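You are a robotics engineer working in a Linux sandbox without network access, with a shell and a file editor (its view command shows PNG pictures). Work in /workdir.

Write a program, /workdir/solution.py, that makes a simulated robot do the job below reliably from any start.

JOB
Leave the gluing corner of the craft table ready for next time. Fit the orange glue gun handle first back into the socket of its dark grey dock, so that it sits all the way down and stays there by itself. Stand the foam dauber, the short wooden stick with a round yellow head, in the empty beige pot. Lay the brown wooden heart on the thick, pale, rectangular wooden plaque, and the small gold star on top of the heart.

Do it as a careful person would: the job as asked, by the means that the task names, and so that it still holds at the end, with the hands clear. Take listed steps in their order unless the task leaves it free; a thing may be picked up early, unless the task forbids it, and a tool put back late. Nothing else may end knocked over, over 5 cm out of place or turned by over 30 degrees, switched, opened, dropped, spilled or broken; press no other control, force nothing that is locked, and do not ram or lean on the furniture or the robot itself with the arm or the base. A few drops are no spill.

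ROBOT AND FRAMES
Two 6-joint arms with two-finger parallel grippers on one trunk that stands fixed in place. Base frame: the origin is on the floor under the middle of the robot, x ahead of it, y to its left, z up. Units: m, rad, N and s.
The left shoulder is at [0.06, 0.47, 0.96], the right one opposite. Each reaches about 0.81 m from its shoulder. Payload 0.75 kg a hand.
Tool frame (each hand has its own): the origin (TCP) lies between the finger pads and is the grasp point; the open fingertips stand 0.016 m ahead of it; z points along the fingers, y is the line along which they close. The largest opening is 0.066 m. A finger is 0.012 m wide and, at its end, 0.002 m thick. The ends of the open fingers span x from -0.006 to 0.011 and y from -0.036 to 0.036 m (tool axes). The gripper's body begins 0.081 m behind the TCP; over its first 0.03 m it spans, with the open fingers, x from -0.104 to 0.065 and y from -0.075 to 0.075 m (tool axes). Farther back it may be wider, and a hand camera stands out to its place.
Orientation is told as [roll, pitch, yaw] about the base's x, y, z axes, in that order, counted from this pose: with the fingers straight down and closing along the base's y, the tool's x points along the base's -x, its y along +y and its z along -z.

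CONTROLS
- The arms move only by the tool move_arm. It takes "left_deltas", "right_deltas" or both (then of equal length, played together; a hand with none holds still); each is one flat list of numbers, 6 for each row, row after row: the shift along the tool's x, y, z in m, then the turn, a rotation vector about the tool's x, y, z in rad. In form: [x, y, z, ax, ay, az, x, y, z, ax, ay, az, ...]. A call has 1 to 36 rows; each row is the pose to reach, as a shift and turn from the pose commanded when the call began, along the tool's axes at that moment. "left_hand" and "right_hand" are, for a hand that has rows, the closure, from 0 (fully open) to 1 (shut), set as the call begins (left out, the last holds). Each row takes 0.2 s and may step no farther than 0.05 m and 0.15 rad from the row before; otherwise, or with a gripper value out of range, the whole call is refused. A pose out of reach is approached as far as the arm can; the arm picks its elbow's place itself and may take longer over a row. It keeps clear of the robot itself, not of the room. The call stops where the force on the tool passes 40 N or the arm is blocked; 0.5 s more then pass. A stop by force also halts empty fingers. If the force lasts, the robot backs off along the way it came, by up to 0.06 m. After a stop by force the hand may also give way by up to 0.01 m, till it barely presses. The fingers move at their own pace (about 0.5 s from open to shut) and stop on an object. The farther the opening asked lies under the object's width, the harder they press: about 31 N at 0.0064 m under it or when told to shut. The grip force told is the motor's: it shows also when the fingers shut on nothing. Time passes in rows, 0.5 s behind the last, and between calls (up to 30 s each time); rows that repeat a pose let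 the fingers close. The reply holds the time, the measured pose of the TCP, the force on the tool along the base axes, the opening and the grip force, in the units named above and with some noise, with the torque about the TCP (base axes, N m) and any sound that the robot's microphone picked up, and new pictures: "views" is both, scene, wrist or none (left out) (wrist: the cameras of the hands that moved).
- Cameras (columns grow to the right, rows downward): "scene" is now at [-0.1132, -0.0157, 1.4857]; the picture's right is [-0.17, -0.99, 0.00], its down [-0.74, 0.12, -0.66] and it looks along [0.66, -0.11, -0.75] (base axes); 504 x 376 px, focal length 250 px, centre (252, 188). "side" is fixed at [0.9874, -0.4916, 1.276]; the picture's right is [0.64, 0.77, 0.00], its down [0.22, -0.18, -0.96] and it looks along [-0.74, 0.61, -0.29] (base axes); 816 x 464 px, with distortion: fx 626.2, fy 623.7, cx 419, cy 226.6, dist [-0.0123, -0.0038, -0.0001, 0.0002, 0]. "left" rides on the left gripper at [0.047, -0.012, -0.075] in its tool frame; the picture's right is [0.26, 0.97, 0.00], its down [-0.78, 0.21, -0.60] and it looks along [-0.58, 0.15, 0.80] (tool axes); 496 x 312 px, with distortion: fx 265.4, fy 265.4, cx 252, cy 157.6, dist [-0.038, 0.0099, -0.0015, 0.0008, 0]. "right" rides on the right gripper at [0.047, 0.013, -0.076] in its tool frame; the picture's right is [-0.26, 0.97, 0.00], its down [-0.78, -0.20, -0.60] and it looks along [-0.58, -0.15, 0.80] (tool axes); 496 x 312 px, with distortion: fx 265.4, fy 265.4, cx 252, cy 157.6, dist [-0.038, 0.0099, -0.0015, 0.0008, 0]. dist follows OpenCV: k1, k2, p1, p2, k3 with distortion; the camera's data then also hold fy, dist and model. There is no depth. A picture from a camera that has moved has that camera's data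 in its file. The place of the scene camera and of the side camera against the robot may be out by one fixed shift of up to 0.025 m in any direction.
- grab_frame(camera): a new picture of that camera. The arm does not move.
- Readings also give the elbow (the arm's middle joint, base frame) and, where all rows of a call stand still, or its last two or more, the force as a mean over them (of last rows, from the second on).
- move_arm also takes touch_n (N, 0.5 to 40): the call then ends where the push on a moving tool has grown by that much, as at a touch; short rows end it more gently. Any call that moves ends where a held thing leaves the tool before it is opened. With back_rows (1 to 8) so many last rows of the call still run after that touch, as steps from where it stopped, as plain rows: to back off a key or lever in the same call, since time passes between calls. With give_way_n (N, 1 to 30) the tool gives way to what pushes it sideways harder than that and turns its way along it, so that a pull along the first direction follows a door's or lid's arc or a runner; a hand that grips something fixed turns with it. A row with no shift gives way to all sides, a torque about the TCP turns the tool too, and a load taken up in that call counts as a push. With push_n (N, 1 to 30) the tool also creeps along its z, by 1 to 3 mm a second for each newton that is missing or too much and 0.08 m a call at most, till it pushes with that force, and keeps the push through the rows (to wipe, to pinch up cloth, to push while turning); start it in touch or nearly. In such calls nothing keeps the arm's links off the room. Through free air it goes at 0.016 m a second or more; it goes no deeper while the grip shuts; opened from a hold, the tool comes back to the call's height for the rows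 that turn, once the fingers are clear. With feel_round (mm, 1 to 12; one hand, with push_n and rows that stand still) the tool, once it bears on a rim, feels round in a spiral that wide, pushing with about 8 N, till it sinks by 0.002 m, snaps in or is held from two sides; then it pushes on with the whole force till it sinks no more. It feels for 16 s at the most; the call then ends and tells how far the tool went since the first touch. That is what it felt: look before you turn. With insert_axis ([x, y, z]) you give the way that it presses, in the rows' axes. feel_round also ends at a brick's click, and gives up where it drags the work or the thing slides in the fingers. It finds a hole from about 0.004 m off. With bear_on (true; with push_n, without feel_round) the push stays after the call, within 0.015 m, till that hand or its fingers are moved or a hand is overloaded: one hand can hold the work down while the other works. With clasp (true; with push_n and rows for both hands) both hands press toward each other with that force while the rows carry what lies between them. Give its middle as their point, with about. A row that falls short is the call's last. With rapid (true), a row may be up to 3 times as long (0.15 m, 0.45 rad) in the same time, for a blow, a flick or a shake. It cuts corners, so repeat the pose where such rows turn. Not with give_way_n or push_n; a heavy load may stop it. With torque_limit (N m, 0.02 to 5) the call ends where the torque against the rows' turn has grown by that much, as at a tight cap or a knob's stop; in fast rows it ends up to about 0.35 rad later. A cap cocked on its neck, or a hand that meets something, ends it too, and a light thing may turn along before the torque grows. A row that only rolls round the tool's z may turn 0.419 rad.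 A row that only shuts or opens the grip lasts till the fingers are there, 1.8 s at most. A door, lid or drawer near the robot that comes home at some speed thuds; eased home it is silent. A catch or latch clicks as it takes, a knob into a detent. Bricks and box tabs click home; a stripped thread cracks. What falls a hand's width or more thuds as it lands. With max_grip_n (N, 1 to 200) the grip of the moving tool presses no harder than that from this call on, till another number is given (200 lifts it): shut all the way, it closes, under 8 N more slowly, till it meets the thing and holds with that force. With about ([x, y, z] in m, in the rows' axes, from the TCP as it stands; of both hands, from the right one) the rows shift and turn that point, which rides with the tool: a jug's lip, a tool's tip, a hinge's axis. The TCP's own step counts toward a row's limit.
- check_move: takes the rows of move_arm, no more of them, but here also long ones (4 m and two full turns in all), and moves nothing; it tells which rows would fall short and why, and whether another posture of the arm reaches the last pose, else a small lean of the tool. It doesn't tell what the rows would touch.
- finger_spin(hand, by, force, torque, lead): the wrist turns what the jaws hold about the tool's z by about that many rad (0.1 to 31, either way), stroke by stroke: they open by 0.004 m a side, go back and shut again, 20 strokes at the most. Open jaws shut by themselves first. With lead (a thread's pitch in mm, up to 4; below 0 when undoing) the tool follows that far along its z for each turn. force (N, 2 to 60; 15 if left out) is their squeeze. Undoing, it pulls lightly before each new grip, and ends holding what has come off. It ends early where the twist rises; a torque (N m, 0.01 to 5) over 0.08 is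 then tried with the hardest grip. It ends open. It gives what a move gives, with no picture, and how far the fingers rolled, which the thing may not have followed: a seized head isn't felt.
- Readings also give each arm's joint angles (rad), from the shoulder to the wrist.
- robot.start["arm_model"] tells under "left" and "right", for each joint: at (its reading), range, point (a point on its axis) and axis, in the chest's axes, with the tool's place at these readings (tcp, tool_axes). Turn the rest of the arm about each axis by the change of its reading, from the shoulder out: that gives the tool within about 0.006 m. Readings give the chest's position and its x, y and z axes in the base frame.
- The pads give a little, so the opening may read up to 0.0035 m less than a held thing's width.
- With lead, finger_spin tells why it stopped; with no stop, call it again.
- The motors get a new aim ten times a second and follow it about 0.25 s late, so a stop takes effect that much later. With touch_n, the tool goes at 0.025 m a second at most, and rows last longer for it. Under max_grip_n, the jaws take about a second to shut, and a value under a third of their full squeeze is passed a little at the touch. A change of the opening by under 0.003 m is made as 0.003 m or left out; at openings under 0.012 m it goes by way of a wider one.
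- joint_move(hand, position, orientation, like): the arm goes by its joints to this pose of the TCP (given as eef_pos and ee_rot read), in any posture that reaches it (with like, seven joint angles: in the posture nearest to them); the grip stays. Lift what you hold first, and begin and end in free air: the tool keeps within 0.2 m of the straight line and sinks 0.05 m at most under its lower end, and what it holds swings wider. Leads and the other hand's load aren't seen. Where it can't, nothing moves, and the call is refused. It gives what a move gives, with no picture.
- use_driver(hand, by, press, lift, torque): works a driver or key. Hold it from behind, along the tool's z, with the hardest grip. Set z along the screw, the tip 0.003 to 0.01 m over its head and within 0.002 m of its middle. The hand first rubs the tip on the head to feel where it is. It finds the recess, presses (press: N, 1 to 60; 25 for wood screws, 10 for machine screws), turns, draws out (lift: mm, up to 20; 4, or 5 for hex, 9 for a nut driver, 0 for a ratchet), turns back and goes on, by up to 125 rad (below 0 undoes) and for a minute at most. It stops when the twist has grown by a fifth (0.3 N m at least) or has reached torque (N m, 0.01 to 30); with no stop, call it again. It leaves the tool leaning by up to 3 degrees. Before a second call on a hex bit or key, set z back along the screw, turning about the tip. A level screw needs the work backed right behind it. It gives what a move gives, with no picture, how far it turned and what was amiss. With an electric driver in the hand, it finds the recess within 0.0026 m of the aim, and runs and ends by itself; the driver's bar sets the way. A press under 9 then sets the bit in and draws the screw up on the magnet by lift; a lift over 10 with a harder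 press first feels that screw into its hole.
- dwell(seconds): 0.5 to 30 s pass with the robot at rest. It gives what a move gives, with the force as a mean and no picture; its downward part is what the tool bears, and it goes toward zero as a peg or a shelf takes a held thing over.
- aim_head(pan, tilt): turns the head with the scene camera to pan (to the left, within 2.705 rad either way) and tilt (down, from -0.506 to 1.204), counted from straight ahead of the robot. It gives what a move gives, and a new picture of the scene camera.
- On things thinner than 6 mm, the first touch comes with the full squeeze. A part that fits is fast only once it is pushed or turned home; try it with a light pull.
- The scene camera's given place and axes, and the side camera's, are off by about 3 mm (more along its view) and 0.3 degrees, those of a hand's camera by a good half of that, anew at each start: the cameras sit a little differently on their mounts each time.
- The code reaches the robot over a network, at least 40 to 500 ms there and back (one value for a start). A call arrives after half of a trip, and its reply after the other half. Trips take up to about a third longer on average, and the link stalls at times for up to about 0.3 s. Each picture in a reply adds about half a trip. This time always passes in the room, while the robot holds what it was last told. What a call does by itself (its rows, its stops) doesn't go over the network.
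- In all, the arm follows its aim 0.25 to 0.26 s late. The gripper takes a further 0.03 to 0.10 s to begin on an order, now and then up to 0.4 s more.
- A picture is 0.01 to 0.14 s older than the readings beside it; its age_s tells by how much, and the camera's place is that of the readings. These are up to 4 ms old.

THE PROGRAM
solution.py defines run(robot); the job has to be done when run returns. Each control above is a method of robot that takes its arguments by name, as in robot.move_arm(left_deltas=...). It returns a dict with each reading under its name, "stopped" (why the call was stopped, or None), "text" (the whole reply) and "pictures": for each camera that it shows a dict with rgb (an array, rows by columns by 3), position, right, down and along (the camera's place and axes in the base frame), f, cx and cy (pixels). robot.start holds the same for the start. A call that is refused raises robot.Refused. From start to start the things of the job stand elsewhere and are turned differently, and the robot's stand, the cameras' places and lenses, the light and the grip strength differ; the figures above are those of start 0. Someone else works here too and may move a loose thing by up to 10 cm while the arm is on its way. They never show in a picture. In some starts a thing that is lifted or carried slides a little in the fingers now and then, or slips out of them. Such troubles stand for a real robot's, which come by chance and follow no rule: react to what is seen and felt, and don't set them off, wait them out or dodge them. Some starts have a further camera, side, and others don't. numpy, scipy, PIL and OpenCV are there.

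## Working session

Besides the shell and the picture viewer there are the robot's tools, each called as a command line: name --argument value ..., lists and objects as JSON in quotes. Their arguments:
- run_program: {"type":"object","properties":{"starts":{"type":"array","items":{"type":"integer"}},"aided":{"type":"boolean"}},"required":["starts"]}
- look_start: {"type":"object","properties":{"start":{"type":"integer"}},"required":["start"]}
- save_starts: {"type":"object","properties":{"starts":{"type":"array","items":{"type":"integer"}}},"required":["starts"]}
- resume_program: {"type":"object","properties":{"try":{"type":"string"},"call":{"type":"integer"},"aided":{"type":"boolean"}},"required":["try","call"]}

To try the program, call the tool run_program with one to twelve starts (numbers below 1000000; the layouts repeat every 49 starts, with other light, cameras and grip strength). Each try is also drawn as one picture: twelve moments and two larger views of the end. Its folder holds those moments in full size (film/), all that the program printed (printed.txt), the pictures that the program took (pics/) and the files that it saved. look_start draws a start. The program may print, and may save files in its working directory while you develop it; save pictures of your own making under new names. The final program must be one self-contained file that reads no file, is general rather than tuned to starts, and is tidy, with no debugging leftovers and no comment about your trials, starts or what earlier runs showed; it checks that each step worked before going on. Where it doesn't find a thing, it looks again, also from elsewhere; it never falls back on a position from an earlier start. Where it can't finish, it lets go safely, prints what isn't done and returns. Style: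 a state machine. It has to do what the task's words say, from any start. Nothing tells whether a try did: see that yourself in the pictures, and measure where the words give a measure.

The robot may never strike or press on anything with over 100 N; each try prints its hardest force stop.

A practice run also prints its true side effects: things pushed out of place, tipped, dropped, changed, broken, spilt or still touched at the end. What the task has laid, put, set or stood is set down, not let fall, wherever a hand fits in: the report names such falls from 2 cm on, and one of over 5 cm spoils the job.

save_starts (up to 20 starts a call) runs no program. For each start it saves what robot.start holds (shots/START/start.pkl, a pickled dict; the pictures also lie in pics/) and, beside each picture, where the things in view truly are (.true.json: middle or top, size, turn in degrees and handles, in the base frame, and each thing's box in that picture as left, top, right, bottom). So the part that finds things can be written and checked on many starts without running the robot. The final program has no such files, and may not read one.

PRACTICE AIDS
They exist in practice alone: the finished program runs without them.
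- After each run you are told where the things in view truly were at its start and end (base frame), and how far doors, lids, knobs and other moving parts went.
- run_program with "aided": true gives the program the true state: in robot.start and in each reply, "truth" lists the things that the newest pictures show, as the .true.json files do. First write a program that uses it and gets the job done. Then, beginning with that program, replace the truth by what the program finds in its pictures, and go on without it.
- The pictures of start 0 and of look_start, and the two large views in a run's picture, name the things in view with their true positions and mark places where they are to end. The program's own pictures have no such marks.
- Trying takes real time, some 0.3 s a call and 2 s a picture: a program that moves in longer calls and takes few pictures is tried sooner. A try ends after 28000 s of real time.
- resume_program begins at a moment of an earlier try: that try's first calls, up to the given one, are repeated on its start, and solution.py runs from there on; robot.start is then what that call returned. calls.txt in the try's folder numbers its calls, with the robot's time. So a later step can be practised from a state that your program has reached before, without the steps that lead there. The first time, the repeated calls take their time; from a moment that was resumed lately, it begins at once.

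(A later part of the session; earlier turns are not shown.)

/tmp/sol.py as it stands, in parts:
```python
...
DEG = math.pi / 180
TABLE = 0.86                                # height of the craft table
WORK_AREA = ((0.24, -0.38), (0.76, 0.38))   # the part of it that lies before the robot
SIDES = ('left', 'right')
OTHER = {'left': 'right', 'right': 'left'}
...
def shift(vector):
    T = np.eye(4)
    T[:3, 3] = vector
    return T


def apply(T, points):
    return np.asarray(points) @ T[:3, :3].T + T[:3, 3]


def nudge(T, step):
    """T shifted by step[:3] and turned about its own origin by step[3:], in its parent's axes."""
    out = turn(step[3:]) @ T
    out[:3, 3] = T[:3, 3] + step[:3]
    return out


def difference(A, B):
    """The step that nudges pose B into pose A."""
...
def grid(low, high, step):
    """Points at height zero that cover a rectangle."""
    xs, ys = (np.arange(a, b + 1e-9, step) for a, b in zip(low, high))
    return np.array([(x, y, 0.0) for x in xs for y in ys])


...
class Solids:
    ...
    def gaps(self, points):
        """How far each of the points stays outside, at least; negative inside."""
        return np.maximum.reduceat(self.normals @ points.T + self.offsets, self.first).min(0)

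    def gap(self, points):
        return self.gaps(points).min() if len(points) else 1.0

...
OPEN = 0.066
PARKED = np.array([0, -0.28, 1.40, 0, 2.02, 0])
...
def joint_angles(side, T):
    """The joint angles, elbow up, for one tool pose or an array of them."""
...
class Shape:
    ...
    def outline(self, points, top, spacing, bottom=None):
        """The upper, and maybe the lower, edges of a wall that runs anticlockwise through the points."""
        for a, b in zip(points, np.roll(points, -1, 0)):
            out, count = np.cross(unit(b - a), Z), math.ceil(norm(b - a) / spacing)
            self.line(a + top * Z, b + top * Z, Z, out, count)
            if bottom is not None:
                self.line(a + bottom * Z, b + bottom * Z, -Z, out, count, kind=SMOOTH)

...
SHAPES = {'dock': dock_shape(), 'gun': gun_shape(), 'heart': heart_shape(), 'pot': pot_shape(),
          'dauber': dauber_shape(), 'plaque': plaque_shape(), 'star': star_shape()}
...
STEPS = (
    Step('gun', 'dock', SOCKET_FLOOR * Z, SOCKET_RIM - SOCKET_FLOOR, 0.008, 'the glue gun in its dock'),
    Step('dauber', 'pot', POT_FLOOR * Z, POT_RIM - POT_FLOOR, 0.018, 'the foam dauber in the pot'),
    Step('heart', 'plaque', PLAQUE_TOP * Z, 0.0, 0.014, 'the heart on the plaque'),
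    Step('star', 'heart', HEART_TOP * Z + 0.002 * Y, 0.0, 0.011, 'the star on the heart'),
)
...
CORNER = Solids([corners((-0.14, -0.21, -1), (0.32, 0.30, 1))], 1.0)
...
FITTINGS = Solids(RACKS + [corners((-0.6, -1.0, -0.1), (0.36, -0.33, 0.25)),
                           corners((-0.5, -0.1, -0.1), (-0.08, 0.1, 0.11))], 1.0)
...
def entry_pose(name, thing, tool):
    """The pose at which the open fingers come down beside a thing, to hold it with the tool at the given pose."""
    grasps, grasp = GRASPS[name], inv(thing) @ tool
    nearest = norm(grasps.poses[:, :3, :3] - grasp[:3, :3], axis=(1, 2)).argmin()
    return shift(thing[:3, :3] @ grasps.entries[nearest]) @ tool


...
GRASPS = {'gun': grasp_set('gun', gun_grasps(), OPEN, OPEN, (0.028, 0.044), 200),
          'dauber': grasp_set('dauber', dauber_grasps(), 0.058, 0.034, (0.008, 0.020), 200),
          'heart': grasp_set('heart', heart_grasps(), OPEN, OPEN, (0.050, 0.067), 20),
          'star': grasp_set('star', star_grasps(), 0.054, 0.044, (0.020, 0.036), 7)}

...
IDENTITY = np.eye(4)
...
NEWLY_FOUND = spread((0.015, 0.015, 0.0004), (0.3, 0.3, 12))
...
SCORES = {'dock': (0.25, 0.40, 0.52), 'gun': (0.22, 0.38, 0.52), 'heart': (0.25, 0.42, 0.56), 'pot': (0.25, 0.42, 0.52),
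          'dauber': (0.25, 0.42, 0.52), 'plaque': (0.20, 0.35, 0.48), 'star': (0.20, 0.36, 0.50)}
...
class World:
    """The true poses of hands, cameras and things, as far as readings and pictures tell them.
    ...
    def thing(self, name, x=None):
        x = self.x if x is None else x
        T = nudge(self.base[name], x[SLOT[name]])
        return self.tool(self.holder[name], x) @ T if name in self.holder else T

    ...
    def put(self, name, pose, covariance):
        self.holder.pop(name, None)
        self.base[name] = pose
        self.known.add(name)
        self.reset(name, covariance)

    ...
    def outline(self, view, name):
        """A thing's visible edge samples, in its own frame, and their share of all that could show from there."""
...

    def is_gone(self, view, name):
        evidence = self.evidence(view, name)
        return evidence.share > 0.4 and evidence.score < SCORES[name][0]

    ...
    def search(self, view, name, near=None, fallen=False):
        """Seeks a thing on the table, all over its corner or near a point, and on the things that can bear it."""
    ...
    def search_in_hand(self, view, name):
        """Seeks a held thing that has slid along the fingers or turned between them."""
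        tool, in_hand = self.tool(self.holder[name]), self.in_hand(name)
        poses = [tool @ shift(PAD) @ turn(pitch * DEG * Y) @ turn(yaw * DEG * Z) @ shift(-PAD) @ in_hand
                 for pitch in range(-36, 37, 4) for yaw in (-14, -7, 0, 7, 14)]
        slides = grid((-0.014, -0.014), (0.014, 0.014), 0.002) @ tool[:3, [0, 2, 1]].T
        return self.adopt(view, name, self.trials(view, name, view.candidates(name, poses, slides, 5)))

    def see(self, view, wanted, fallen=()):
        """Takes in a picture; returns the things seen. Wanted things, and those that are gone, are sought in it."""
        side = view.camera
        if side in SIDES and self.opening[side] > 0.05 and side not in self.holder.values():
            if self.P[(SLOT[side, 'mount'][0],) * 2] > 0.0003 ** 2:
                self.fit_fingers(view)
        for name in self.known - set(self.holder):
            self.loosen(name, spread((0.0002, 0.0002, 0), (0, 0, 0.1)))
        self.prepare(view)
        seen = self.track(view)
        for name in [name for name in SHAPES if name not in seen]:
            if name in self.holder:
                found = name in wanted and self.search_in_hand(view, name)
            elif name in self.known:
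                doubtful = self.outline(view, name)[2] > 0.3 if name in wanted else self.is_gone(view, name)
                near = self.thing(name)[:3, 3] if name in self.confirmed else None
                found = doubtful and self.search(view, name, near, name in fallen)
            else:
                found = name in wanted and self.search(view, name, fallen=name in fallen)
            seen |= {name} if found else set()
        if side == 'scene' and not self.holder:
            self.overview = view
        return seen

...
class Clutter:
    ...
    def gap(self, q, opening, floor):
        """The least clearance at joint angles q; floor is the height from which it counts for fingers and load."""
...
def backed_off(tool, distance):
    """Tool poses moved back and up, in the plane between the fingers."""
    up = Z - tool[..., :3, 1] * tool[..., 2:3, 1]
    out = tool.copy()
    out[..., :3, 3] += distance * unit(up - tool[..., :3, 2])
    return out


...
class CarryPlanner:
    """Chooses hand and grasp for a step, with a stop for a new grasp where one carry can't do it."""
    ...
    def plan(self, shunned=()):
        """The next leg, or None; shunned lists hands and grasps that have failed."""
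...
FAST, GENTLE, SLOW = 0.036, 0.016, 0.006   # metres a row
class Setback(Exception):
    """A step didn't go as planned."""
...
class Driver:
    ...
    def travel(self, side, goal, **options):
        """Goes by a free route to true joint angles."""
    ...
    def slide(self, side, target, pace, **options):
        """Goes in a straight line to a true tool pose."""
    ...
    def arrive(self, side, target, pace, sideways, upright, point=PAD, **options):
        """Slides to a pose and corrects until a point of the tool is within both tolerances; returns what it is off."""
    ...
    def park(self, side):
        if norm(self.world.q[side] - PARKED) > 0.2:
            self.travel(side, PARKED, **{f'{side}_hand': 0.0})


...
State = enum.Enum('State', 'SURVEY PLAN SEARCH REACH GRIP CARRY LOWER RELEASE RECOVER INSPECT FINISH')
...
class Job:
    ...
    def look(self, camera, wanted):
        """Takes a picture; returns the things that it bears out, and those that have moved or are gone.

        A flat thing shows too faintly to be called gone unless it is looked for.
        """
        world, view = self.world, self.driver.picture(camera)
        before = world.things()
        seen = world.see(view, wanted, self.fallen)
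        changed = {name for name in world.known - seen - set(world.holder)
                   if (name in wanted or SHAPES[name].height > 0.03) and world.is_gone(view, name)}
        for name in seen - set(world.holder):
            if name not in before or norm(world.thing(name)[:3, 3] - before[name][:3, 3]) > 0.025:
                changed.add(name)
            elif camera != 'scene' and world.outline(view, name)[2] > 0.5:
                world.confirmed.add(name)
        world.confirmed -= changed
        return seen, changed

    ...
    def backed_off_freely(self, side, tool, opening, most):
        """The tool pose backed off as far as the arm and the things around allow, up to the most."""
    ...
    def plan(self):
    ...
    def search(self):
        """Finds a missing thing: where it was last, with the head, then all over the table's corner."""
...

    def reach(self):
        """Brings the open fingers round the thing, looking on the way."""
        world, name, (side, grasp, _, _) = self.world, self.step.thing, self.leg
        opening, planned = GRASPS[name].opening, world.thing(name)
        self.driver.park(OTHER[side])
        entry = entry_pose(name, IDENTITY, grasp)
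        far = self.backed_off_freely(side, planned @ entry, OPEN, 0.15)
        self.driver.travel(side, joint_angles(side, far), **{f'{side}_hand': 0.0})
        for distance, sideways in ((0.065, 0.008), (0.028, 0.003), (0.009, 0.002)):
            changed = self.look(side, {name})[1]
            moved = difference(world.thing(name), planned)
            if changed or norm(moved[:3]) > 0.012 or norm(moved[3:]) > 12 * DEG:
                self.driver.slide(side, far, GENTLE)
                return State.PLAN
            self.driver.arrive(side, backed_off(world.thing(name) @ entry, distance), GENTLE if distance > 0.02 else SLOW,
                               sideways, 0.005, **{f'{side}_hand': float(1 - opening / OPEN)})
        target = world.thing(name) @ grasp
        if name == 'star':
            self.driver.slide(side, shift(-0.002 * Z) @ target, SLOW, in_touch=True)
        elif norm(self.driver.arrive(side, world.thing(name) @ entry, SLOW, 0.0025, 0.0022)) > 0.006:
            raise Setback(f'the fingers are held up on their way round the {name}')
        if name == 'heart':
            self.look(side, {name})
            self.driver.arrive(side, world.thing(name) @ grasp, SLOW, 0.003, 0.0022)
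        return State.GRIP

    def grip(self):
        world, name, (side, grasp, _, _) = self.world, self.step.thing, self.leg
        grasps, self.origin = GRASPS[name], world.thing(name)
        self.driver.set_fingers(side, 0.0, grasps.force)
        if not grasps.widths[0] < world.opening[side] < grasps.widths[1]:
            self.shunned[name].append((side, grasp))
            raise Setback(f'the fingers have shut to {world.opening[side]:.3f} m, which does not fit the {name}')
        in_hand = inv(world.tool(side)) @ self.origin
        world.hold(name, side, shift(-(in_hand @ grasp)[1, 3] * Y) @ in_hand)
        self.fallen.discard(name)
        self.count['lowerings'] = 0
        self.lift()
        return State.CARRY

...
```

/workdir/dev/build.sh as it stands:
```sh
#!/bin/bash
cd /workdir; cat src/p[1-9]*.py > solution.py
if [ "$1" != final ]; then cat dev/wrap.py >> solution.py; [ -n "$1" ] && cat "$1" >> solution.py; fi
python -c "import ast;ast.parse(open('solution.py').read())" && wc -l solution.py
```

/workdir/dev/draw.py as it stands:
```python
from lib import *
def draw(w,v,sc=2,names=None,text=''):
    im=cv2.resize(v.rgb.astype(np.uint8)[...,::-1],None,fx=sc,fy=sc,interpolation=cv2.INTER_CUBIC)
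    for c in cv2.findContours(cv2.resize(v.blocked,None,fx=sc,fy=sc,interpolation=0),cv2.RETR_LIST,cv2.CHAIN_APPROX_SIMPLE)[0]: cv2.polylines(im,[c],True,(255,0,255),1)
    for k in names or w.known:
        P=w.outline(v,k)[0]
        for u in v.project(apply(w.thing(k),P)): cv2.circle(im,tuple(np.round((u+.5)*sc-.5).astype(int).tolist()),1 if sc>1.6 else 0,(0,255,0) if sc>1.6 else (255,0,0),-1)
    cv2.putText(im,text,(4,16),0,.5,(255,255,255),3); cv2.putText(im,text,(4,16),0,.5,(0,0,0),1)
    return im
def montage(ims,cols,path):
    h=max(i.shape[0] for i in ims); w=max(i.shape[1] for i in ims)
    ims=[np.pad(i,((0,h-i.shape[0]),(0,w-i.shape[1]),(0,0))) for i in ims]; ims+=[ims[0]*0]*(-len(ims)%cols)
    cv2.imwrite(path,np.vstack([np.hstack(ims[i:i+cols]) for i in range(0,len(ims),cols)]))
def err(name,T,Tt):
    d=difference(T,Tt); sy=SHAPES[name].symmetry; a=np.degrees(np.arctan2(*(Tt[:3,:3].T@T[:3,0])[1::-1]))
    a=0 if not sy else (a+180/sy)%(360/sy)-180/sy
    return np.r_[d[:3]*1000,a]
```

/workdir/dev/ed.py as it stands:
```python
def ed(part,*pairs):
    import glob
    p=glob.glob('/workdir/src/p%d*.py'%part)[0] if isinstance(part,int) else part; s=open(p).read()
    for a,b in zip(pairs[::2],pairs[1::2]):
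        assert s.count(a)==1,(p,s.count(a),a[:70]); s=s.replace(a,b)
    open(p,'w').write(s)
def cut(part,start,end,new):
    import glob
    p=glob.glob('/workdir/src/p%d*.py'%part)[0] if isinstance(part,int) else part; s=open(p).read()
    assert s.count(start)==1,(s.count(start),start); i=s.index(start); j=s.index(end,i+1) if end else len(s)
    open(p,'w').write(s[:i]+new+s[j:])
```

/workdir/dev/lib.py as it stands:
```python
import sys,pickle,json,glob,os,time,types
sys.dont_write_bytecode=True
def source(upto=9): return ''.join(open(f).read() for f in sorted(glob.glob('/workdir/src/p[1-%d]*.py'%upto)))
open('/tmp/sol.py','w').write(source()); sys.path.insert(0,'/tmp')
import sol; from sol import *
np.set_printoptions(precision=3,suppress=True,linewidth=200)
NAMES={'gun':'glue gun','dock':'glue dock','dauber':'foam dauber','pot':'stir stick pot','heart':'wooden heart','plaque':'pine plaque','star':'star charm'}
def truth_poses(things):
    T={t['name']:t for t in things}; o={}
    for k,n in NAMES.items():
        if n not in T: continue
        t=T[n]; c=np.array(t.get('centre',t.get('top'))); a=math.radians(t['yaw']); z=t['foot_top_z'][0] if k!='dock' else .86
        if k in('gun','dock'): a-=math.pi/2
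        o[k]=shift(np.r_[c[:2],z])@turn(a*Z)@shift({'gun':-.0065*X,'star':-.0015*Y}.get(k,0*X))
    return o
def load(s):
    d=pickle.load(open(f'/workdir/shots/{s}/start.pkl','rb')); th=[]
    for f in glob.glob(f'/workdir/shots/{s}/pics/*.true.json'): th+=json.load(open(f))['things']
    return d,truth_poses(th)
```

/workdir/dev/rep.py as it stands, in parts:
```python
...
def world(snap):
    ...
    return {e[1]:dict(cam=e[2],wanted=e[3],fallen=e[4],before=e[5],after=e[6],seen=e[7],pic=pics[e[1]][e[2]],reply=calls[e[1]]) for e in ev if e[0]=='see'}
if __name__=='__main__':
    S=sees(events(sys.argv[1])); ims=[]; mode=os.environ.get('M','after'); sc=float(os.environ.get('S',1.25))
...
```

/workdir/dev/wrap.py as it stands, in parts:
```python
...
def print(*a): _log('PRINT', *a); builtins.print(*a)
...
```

```bash
cd /workdir; cat > dev/lg.sh <<'E'
#!/bin/bash
# lg.sh RUN from to [keep-regex]
awk -v a=$2 -v b=$3 '{n=$1+0; if (n>0) cur=n; if (cur>=a && cur<=b) print}' /workdir/runs/$1*/log.txt | python -c "
import sys,re
keep='${4:-^$}'
for l in sys.stdin:
    l=re.sub(r' \|([a-z]{3})(\??)[^|\n]*?(?= \||$)',lambda m:m.group(0) if re.search(keep,m.group(1)) else '',l.rstrip())
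    print(re.sub(r' +',' ',l)[:200])"
E
chmod +x dev/lg.sh; dev/lg.sh 011_start1 10 40; dev/lg.sh 011_start7 10 101
```

```text
 10 t36 r to [ 303.6 -469.1 1202.2] err [-1. 0.9 6.4] 1.2deg F [11 1 10] w 65.9
PLAN (38s)
 leg heart right tilt 10 at [-12.9 -3.4 18.7] roll 0 q [1.01, 0.7, 1.12, -0.07, 1.16, 0.4]
REACH (38s) heart
 11 t42 r to [381.8 3.9 970.1] err [ 1.5 -3.7 -13.2] 1.8deg F [-16 -25 -6] w 65.9
 12 SEE right 0.1s |HEA 29 96 99 d2.1,0.2
 13 t45 r to [383.5 7.9 936.8] err [ 1. 0.1 -6.8] 0.6deg F [18 28 4] w 65.9
 14 t48 r to [382.5 7.9 942.7] err [-0.1 0.2 -0.9] 0.3deg F [15 23 2] w 65.9
 15 SEE right 0.1s |HEA 32 98 99 d0.1,0.0
 16 t51 r to [387. 10.6 911. ] err [1.9 1.1 4.3] 0.6deg F [3 6 7] w 65.9
 17 SEE right 0.5s |HEA? 35 30 13 d0.0,0.0
 18 t56 r to [387.2 10.8 886.5] err [ 0.7 0.2 -1.3] 0.4deg F [-1 -3 4] w 65.9
 19 t58 r to [387.8 10.9 880.3] err [ 0.7 -0.1 1.5] 0.3deg F [5 6 6] w 65.9
 20 SEE right 0.6s |HEA? 46 33 58 d0.0,0.0
 21 t63 r to [370.9 -3. 877.4] err [ 0.3 0.7 -1.4] 0.5deg F [15 24 0] w 65.9
GRIP (64s) heart
 22 fingers right -> 0.0 force 0.1 ([0.358, 0.094, 0.865], 155.0, 0)
PRINT GRIP: the fingers have shut to 0.000 m, which does not fit the heart
RECOVER (67s) heart
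 23 fingers right -> 65.9 force 0.0 ([0.358, 0.094, 0.865], 155.0, 0)
 24 t73 r to [361. -8.8 975.9] err [-2.4 -0.3 -1.8] 0.8deg F [ 1 -1 -8] w 65.9
PLAN (73s) heart
SEARCH (73s) heart
 25 t76 r to [296. -42.6 992.9] err [0.7 1.1 3.3] 0.7deg F [12 21 2] w 65.9
 26 SEE right 0.9s |HEA 58 90 99 d98.3,5.7
 27 t83 r to [ 296.3 -467.2 1204.4] err [-8.2 2.7 8.6] 2.1deg F [11 1 10] w 65.9
 28 t87 l to [332.7 153.1 987.6] err [-6.3 -4.7 -1.4] 1.1deg F [ 2 -1 6] w 65.9
 29 SEE left 0.1s |HEA 99 91 98 d0.2,0.4
PLAN (89s) heart
PLAN (90s) heart
PLAN (90s) star
INSPECT (90s) star
 30 t94 l to [ 305.2 474. 1194.9] err [ 0.6 4. -1. ] 1.2deg F [ -9 -2 -10] w 65.9
 31 SEE scene 0.2s |DOC 96 85 85 d0.1,0.0 |GUN 99 81 88 d0.2,0.0 |HEA 99 87 99 d0.1,0.1 |POT 99 72 99 d0.1,0.1 |DAU 99 94 92 d0.1,0.0 |PLA 99 71 99 d0.1,0.0 |STA 99 80 94 d0.4,0.0
FINISH (97s) star
PRINT Not done: the glue gun in its dock; the foam dauber in the pot; the heart on the plaque; the star on the heart.
END dock [621. 101.5 859.7] yaw 180 tilt 0.1
END gun [570.9 -58.2 860.1] yaw 91 tilt 0.1
END heart [358.3 95.5 860. ] yaw 155 tilt 0.1
END pot [431.3 192.5 860. ] yaw 5 tilt 0.1
END dauber [418.5 81.8 860.3] yaw -4 tilt 0.1
END plaque [ 373.6 -137.7 859.7] yaw 178 tilt 0.1
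END star [ 624.5 -118.9 860.1] yaw 30 tilt 0.0
 10 t33 r to [ 305.5 -469.6 1199.3] err [0.9 0.4 3.5] 0.7deg F [14 1 11] w 66.0
PLAN (38s)
 leg heart right tilt 15 at [-12.7 -3.1 19.1] roll 0 q [1.05, 0.73, 1.09, -0.07, 1.07, 0.26]
REACH (38s) heart
 11 t38 r to [359.9 39.4 995.3] err [-1.8 0.4 -2.6] 0.9deg F [-11 -23 -6] w 66.0
 12 SEE right 0.1s |HEA? 14 96 59 d0.4,0.1
 13 t42 r to [365.7 47. 945.6] err [-1.1 2.7 2.1] 0.1deg F [2 7 6] w 66.0
 14 SEE right 0.1s |HEA 29 98 99 d0.3,0.1
 15 t45 r to [369.4 47.7 907.2] err [-1. -0.4 0.3] 0.4deg F [2 6 7] w 66.0
 16 SEE right 0.1s |HEA 39 98 99 d0.2,0.1
 17 t48 r to [373.8 48.9 889. ] err [ 1.7 -1.3 0.9] 0.3deg F [ -8 -13 2] w 66.0
 18 t49 r to [373. 49.7 886.5] err [ 0.8 -0.5 -1.7] 0.2deg F [ 6 10 6] w 66.0
 19 t51 r to [372.2 50.3 879. ] err [-0.7 -0.8 -0.1] 0.4deg F [-13 -25 0] w 66.0
 20 SEE right 0.1s |HEA 44 98 99 d0.2,0.0
 21 t55 r to [360.2 33.7 878.1] err [ 0.9 0.3 -1.1] 0.5deg F [15 25 2] w 66.0
GRIP (60s) heart
 22 fingers right -> 63.9 force 19.0 ([0.346, 0.027, 0.865], 172.0, 0)
 23 t60 r to [356. 32.1 910.7] err [-3. -1.5 -7.7] 1.2deg F [ 0 0 -9] w 62.6
CARRY (67s) heart
 24 SEE right 0.1s |HEA 54 56 98 d0.4,1.0
 25 t65 r to [ 398.2 -112.2 924.5] err [0.1 1.3 6. ] 1.0deg F [1 4 7] w 62.6
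LOWER (74s) heart
 26 SEE scene 0.2s |HEA 36 84 95 d2.3,2.2 |PLA 68 82 56 d0.5,0.0
 27 SEE right 0.1s |HEA 53 77 96 d1.6,3.4 |PLA 17 80 59 d0.3,0.0
 28 t70 r to [ 399.1 -113.1 909.8] err [-0.6 0.4 0.7] 0.6deg F [3 3 7] w 62.6
 29 SEE scene 0.2s |HEA 33 81 94 d0.9,1.9 |PLA 57 79 29 d0.2,0.0
 30 SEE right 0.2s |HEA 54 85 98 d1.9,1.2 |PLA 28 82 59 d0.2,0.1
 31 t74 r to [ 399.8 -114.8 897. ] err [-1.4 -2. -2.1] 0.6deg F [-12 -13 -1] w 62.6
 32 t76 r to [ 401.3 -112.6 899.1] err [ 0.1 0.3 -0.1] 0.3deg F [ -9 -10 -3] w 62.6
 33 SEE scene 0.2s |HEA 37 85 98 d0.5,1.1 |PLA 56 83 34 d0.1,0.0
 34 SEE right 0.1s |HEA 51 96 94 d0.9,1.1 |PLA 33 77 99 d0.2,0.0
 35 t80 r to [ 402.4 -112.5 893.4] err [ 0. -0. -1.3] 0.5deg F [-13 -13 -2] w 62.6
 36 t82 r to [ 403.3 -111.6 892.2] err [1. 0.9 2.4] 0.4deg F [ 4 6 10] w 62.6
RELEASE (98s) heart
 37 fingers right -> 66.0 force 0.1 ([0.386, -0.113, 0.879], 145.0, 0)
 38 t86 r to [ 424.7 -102.4 894.9] err [ 0.1 -0.7 1.1] 0.2deg F [-15 -14 -1] w 66.0
 39 t88 r to [ 420. -102.2 922.6] err [-0.7 0.8 -4. ] 0.6deg F [ 0 -2 -10] w 66.0
 40 t91 r to [ 409.9 -106.3 1019.7] err [-0.2 0. -1.2] 0.3deg F [ 0 -1 -9] w 66.0
 41 SEE right 0.1s |HEA? 0 0 0 d0.0,0.0
 42 t94 r to [ 316.7 -112.6 1007.1] err [3. 1.1 3.7] 0.5deg F [13 18 3] w 66.0
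 43 SEE right 0.2s |HEA 99 92 98 d1.1,0.3
PLAN (113s) heart
 leg star right tilt 5 at [-4.3 1.3 16.1] roll 0 q [0.73, 0.69, 1.15, -0.06, 1.24, -2.42]
REACH (113s) star
 45 t103 r to [ 463.4 -122.3 1024.3] err [-1.2 -1.5 -1.5] 0.6deg F [-6 -6 0] w 66.0
 46 SEE right 0.1s |STA 99 86 95 d0.9,0.1
 47 t107 r to [ 469.3 -118.7 940.9] err [ 2. 2.2 -0. ] 0.3deg F [0 1 5] w 54.1
 48 SEE right 0.1s |STA 99 90 93 d0.1,0.1
 49 t110 r to [ 468.5 -121.5 902.7] err [-0.5 -0.8 -1.4] 0.3deg F [5 4 7] w 54.1
 50 SEE right 0.1s |STA 99 91 90 d0.1,0.0
 51 t113 r to [ 469.4 -119.9 885. ] err [-0.4 0.7 -0.2] 0.1deg F [3 3 6] w 54.1
 52 t115 r to [ 469.8 -119.3 877.8] err [-0.3 1.4 3.6] 0.2deg F [ 4 5 13] w 54.2
GRIP (133s) star
 53 fingers right -> 39.8 force 5.3 ([0.474, -0.126, 0.862], -106.0, 0)
PRINT GRIP: the fingers have shut to 0.040 m, which does not fit the star
RECOVER (139s) star
 54 fingers right -> 43.9 force 0.4 ([0.474, -0.126, 0.862], -106.0, 0)
 55 t128 r to [ 465. -122.5 975.3] err [-1.2 -0.3 -2.3] 0.8deg F [-1 -2 -9] w 43.9
PLAN (145s) star
SEARCH (145s) star
 56 t130 r to [ 502.1 -147.1 975.5] err [0.7 0.5 0.7] 0.3deg F [21 17 4] w 65.8
 57 SEE right 0.2s |STA 99 84 98 d0.2,0.0
PLAN (149s) star
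 leg star right tilt 5 at [ 0.1 4.5 16.1] roll 0 q [0.74, 0.74, 1.05, -0.09, 1.33, -1.77]
REACH (150s) star
 58 t135 r to [ 467.2 -110.4 998. ] err [-0.2 2.2 1.9] 0.4deg F [-18 -18 -8] w 65.8
 59 SEE right 0.2s |STA 99 73 93 d0.1,0.1
 60 t138 r to [ 468.1 -116. 941.1] err [-1.1 -2. -0. ] 0.2deg F [20 19 5] w 53.7
 61 SEE right 0.1s |STA 99 87 88 d0.2,0.0
 62 t142 r to [ 471.6 -115.2 904.9] err [ 0.8 -0.1 0.8] 0.3deg F [4 4 6] w 53.7
 63 SEE right 0.1s |STA 99 90 88 d0.0,0.1
 64 t145 r to [ 472. -115.6 884.7] err [ 0.5 -0.1 -0.4] 0.3deg F [2 3 6] w 53.7
 65 t147 r to [ 472.2 -115.2 877.2] err [0.5 0.5 3. ] 0.3deg F [15 14 15] w 54.1
GRIP (166s) star
 66 fingers right -> 49.1 force 6.7 ([0.474, -0.126, 0.862], -106.0, 0)
PRINT GRIP: the fingers have shut to 0.049 m, which does not fit the star
RECOVER (173s) star
 67 fingers right -> 46.1 force 6.9 ([0.474, -0.126, 0.862], -106.0, 0)
 68 t160 r to [ 466.8 -114.2 970. ] err [-0.8 -0.2 -7.1] 1.0deg F [-17 -17 -10] w 44.2
PLAN (179s) star
SEARCH (179s) star
 69 t163 r to [ 496.8 -195.5 1006.2] err [2.5 0.2 3.6] 0.9deg F [24 16 7] w 66.0
 70 SEE right 0.1s |STA 99 83 0 d0.0,0.0
PLAN (183s) star
 leg star right tilt 20 at [-1.5 -0.8 17.9] roll -0 q [0.79, 0.57, 1.39, -0.3, 0.95, 0.91]
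REACH (183s) star
 71 t170 r to [ 445.6 -123.3 1026.7] err [-2. -2. 1.1] 0.4deg F [14 14 4] w 66.0
 72 SEE right 0.1s |STA? 0 0 0 d0.0,0.0
 73 t174 r to [ 462.9 -120.6 943.2] err [0.4 0.4 1.2] 0.3deg F [2 3 6] w 54.1
 74 SEE right 0.2s |STA 94 95 99 d0.2,0.0
 75 t177 r to [ 469.5 -120.5 905.4] err [ 0.6 0.2 -0.1] 0.2deg F [0 0 5] w 54.1
 76 SEE right 0.1s |STA 99 94 97 d0.1,0.0
 77 t180 r to [ 471. -119.8 886.5] err [-1.1 0.8 -0.3] 0.1deg F [-5 -5 2] w 54.1
 78 t182 r to [ 471.3 -120.1 878.7] err [-2.3 0.4 2.7] 0.1deg F [ 2 5 11] w 54.2
GRIP (203s) star
 79 fingers right -> 33.0 force 4.8 ([0.474, -0.128, 0.862], -105.0, 0)
 80 t192 r to [ 472.7 -124.7 916.5] err [-0.2 -2.1 -2.2] 0.7deg F [ -1 -2 -10] w 29.6
CARRY (215s) star
 81 SEE right 0.1s |STA 75 98 99 d1.8,2.7
 82 t197 r to [ 383.6 -113.4 930.1] err [ 0.8 -0.3 0.7] 0.5deg F [3 2 6] w 29.6
LOWER (223s) star
 83 t202 l to [258.4 -3.2 977.4] err [-13.9 -6. -1.8] 0.9deg F [ 2 -1 5] w 66.0
 84 SEE left 1.2s |HEA? 91 64 4 d0.2,0.1 |STA? 0 0 0 d0.2,0.0
 85 SEE right 0.2s |HEA 41 92 99 d0.2,0.1 |STA 80 95 90 d0.6,0.4
 86 t208 r to [ 381.1 -113.4 920. ] err [-1.6 -0.5 0.1] 0.2deg F [ 1 -1 6] w 29.6
 87 SEE left 1.1s |HEA? 84 57 7 d0.0,0.0 |STA? 0 0 0 d0.0,0.0
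 88 SEE right 0.3s |HEA 45 94 99 d0.1,0.0 |STA 77 96 86 d0.4,0.4
 89 t213 r to [ 382.6 -112.8 912.5] err [0.1 0.2 1.6] 0.3deg F [3 2 6] w 29.4
 90 SEE left 0.2s |HEA 82 58 63 d0.1,0.0 |STA? 0 0 0 d0.0,0.0
 91 SEE right 0.2s |HEA 44 94 99 d0.1,0.0 |STA 75 96 84 d0.4,0.4
 92 t217 r to [ 382.1 -112.8 905.6] err [-0.3 0.1 -1.4] 0.4deg F [-6 -7 1] w 29.4
 93 t218 r to [ 382.6 -112.2 903.6] err [0.2 0.7 1.6] 0.3deg F [1 1 6] w 29.4
RELEASE (264s) star
 94 fingers right -> 44.4 force 0.0 ([0.384, -0.116, 0.886], -78.0, 0)
 95 t223 r to [ 378.3 -115.2 940. ] err [-0.2 -0.4 2.9] 0.2deg F [ 0 -2 -9] w 44.4
 96 t225 r to [ 373.5 -118.3 971.1] err [-0. -0.1 -0.5] 0.2deg F [ 2 3 -9] w 66.0
 97 SEE right 0.2s |STA 89 95 0 d1.4,0.5
 98 SEE left 0.1s |STA 99 71 0 d0.8,0.2
PLAN (274s) star
INSPECT (274s) star
 99 t232 l to [ 303.5 473. 1196.6] err [-0.9 3. 1.1] 1.7deg F [ 2 0 -8] w 66.0
 100 t236 r to [ 302.4 -472.8 1197.3] err [-2.3 -2.8 1.4] 1.1deg F [ 2 2 -10] w 66.0
 101 SEE scene 0.2s |DOC 98 89 83 d0.1,0.0 |GUN 99 85 71 d0.2,0.0 |HEA 99 87 84 d0.1,0.0 |POT 99 70 99 d0.1,0.0 |DAU 99 91 98 d0.1,0.0 |PLA 99 63 86 d0.1,0.0 |STA 99 85 17 d0.1,0.0
FINISH (284s) star
PRINT Not done: the glue gun in its dock; the foam dauber in the pot.
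END dock [620. 105.3 859.7] yaw -180 tilt 0.1
END gun [570.4 -55.4 860.3] yaw 90 tilt 0.1
END heart [ 386.6 -109.3 874.5] yaw 145 tilt 0.2
END pot [383.8 187.8 860.1] yaw -7 tilt 0.1
END dauber [384.8 108.7 860.1] yaw -2 tilt 0.1
END plaque [ 385.6 -109.8 859.5] yaw 146 tilt 0.2
END star [ 383.8 -110.9 884.8] yaw 66 tilt 0.4
```

```bash
cd /workdir/dev; S=1.25 C=2 python rep.py 011_start7 20 24 27 84 91 97 98 70
```

```text
(no output)
```

View /tmp/v.png

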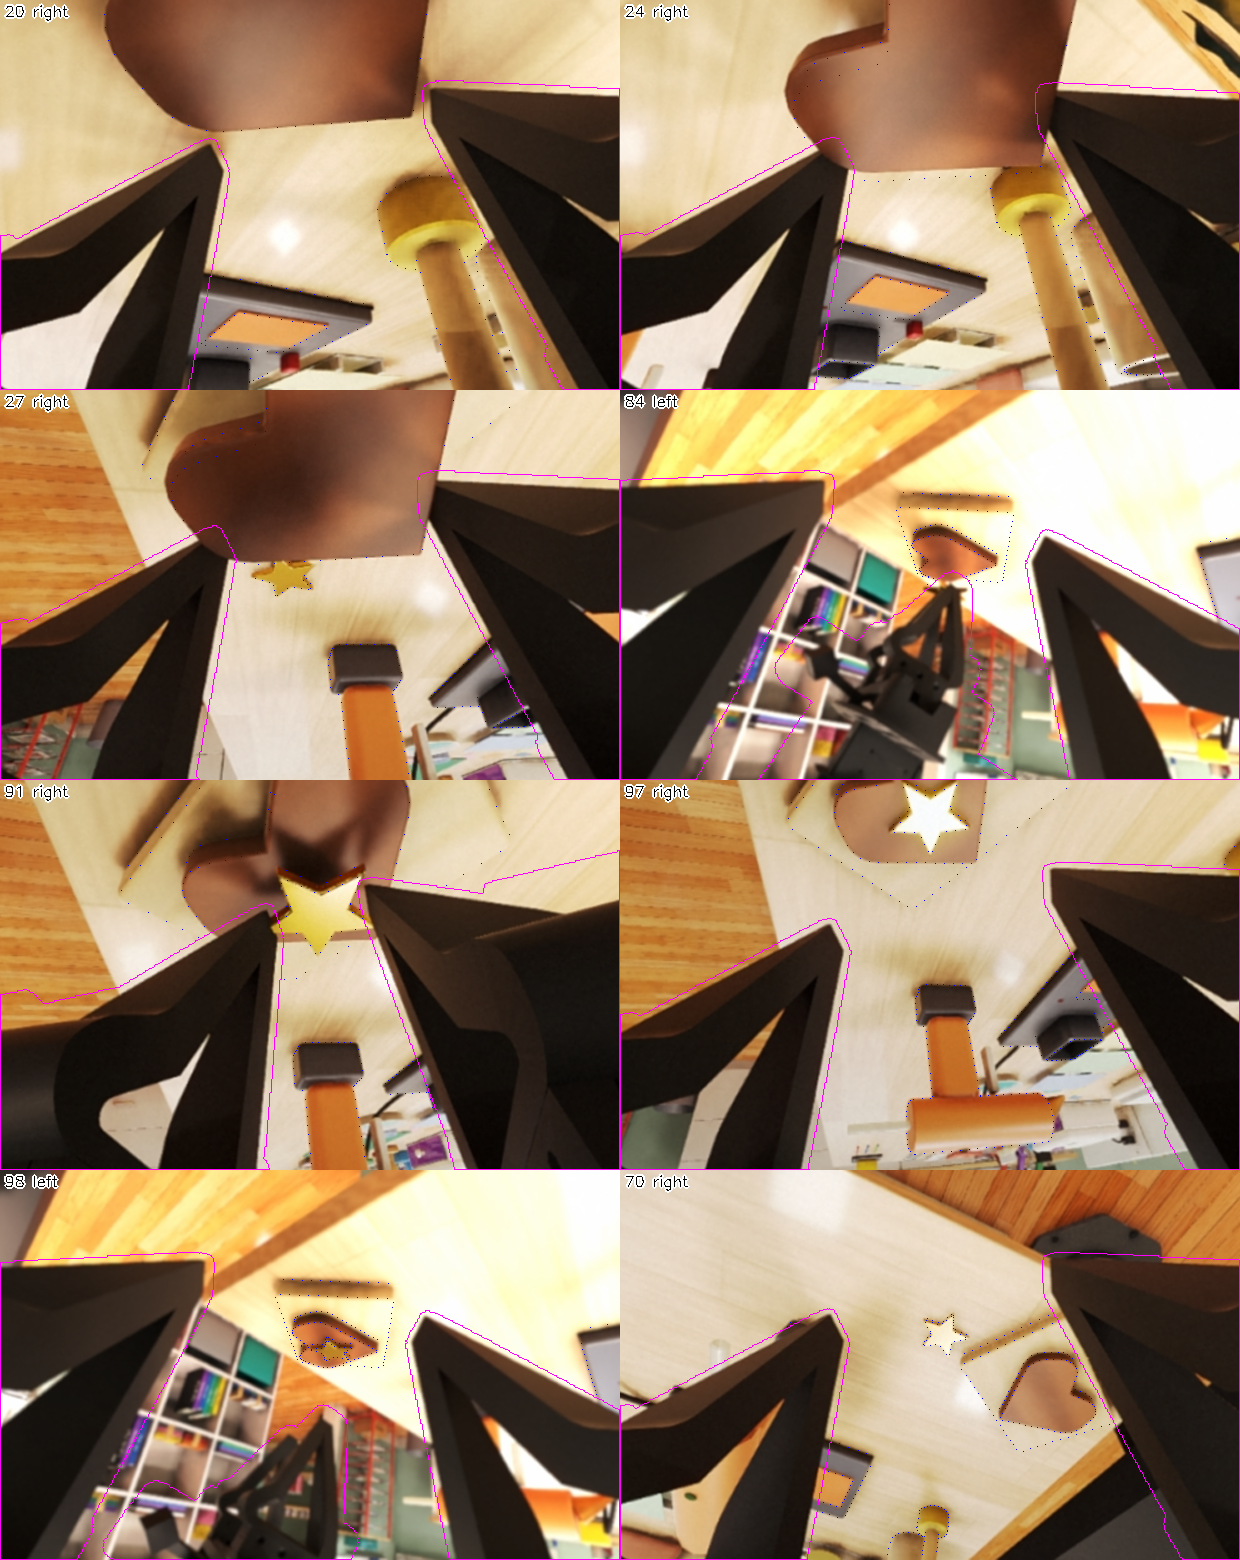

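```bash
cd /workdir/dev; cat > /tmp/e.py <<'E'
from ed import *
ed(2,"(0.020, 0.036), 7)}","(0.022, 0.037), 200)}")
ed(4,'''        for name in [name for name in SHAPES if name not in seen]:
            if name in self.holder:
                found = name in wanted and self.search_in_hand(view, name)
            elif name in self.known:''','''        for name in [name for name in SHAPES if name not in seen or name in self.holder]:
            if name in self.holder:
                doubtful = name in wanted and self.outline(view, name)[2] > 0.2 and self.evidence(view, name).score < 0.65
                found = doubtful and self.search_in_hand(view, name)
            elif name in self.known:''',
 '''    def is_gone(self, view, name):
        evidence = self.evidence(view, name)
        return evidence.share > 0.4 and evidence.score < SCORES[name][0]''','''    def is_gone(self, view, name, share=0.6):
        """Whether a thing is plainly missing from a view that should show this share of it."""
        evidence = self.evidence(view, name)
        return evidence.share > share and evidence.score < SCORES[name][0]''',
 "doubtful = self.outline(view, name)[2] > 0.3 if name in wanted","doubtful = self.outline(view, name)[2] > 0.25 if name in wanted")
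ed(7,'''                   if (name in wanted or SHAPES[name].height > 0.03) and world.is_gone(view, name)}''',
'''                   if (world.is_gone(view, name, 0.25) if name in wanted
                       else SHAPES[name].height > 0.03 and world.is_gone(view, name))}''')
cut(7,'    def reach(self):','    def grip(self):','''    def reach(self):
        """Brings the open fingers round the thing by stages, and draws back if it has been moved meanwhile."""
        world, name, (side, grasp, _, _) = self.world, self.step.thing, self.leg
        planned, entry = world.thing(name), entry_pose(name, IDENTITY, grasp)
        self.driver.park(OTHER[side])
        far = self.backed_off_freely(side, planned @ entry, OPEN, 0.15)
        self.driver.travel(side, joint_angles(side, far), **{f'{side}_hand': 0.0})
        stages = [(backed_off(planned @ entry, 0.065), GENTLE, 0.008, 0.005),
                  (backed_off(planned @ entry, 0.028), GENTLE, 0.003, 0.005),
                  (backed_off(planned @ entry, 0.009), SLOW, 0.002, 0.005)]
        stages += [(planned @ entry, SLOW, 0.003, 0.0022)] * (name == 'heart')
        for stage, (pose, *care) in enumerate(stages):
            seen, changed = self.look(side, {name})
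            moved = difference(world.thing(name), planned)
            lost = stage > 1 and name not in seen
            if changed or lost or norm(moved[:3]) > 0.012 or norm(moved[3:]) > 12 * DEG:
                if lost:
                    world.confirmed.discard(name)
                    self.shunned[name].append((side, grasp))
                self.driver.slide(side, far, GENTLE)
                return State.PLAN
            self.driver.arrive(side, world.thing(name) @ inv(planned) @ pose, *care,
                               **{f'{side}_hand': float(1 - GRASPS[name].opening / OPEN)})
        target = world.thing(name) @ grasp
        if name == 'star':
            self.driver.slide(side, shift(-0.001 * Z) @ target, SLOW, in_touch=True)
        elif norm(self.driver.arrive(side, target, SLOW, 0.003, 0.0022)) > 0.006:
            raise Setback(f'the fingers are held up on their way round the {name}')
        return State.GRIP

''')
E
PYTHONPATH=. python /tmp/e.py; cat > plan1.py <<'E'
# planner coverage with moved things
from lib import *
def bare(s,name):
    G=grid(*WORK_AREA,.025)+TABLE*Z; L=apply(inv(s.thing('dock')),G)
    return [np.r_[s.thing(name)[:2,3],TABLE]]+list(G[(L[:,1]<.25)&(L[:,1]>-.1)&(L[:,0]<.28)&(L[:,0]>-.03)&(FITTINGS.gaps(L)>.04)])
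World.bare_spots=bare
def clear(W,n,m):
    P=apply(W[n],SHAPES[n].solids.points); L=apply(inv(W['dock']),P)
    if CORNER.gaps(L).max()>-.005 or FITTINGS.gap(L)<m: return False
    return all(min(SHAPES[o].solids.gap(apply(inv(W[o]),P)),SHAPES[n].solids.gap(apply(inv(W[n])@W[o],SHAPES[o].solids.points)))>m for o in W if o!=n)
def mk(d,W):
    w=World(d)
    for s in SIDES: w.q[s]=PARKED.copy()
    for n in W: w.put(n,W[n],NEWLY_FOUND)
    return w
if __name__=='__main__':
  k=int(sys.argv[1]); rng=np.random.default_rng(1); step=STEPS[k]; out=Counter(); bad=[]
  for s in range(40):
    d,W0=load(s)
    if len(W0)<7: continue
    for st in STEPS[:k]: W0[st.thing]=W0[st.support]@shift(st.seat)
    for mv in [None]+[step.thing]*int(sys.argv[2])+[step.support]*(k in (1,2))*int(sys.argv[3]):
        W=dict(W0)
        if mv:
            for _ in range(100):
                a=rng.uniform(0,7); W[mv]=nudge(W0[mv],np.r_[rng.uniform(.03,.1)*np.array([math.cos(a),math.sin(a)]),0,0,0,rng.uniform(-.4,.4)])
                if clear(W,mv,.012): break
            else: continue
        t=time.time(); leg=CarryPlanner(mk(d,W),step).plan(); r='none' if leg is None else 'relay' if leg.relay else leg.side; out[mv,r]+=1
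        if leg is None: bad.append((s,mv,W)); print(s,mv,W[step.thing][:2,3],round(math.atan2(W[step.thing][1,0],W[step.thing][0,0])/DEG),W[step.support][:2,3],flush=True)
  print(step.thing,sorted(out.items(),key=str)); pickle.dump(bad,open('/tmp/bad%d.pkl'%k,'wb'))
E
export OMP_NUM_THREADS=1; (timeout 550 python plan1.py 2 3 2 > /tmp/p2.txt 2>&1 &) ; timeout 550 python plan1.py 3 3 0 > /tmp/p3.txt 2>&1; sleep 45; tail -30 /tmp/p2.txt; tail /tmp/p3.txt
```

```text
10 heart [0.395 0.133] -95 [ 0.374 -0.139]
29 heart [0.549 0.032] 23 [ 0.349 -0.068]
32 heart [0.423 0.025] -170 [ 0.377 -0.158]
39 heart [0.403 0.109] -157 [ 0.376 -0.078]
heart [(('heart', 'left'), 17), (('heart', 'none'), 4), (('heart', 'relay'), 5), (('heart', 'right'), 94), (('plaque', 'left'), 8), (('plaque', 'right'), 64), ((None, 'left'), 3), ((None, 'right'), 37)]
14 star [ 0.719 -0.112] 70 [ 0.344 -0.113]
star [(('star', 'left'), 5), (('star', 'none'), 1), (('star', 'relay'), 1), (('star', 'right'), 113), ((None, 'left'), 2), ((None, 'right'), 38)]
```

```bash
cd /workdir; dev/build.sh; timeout 500 python dev/fake.py 2 3 2>&1 | tail -5
```

```text
1952 solution.py
The gluing corner is ready.
2 calls 165 pics 65 robot 290s cpu 18s
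The gluing corner is ready.
3 calls 136 pics 53 robot 236s cpu 8s
```

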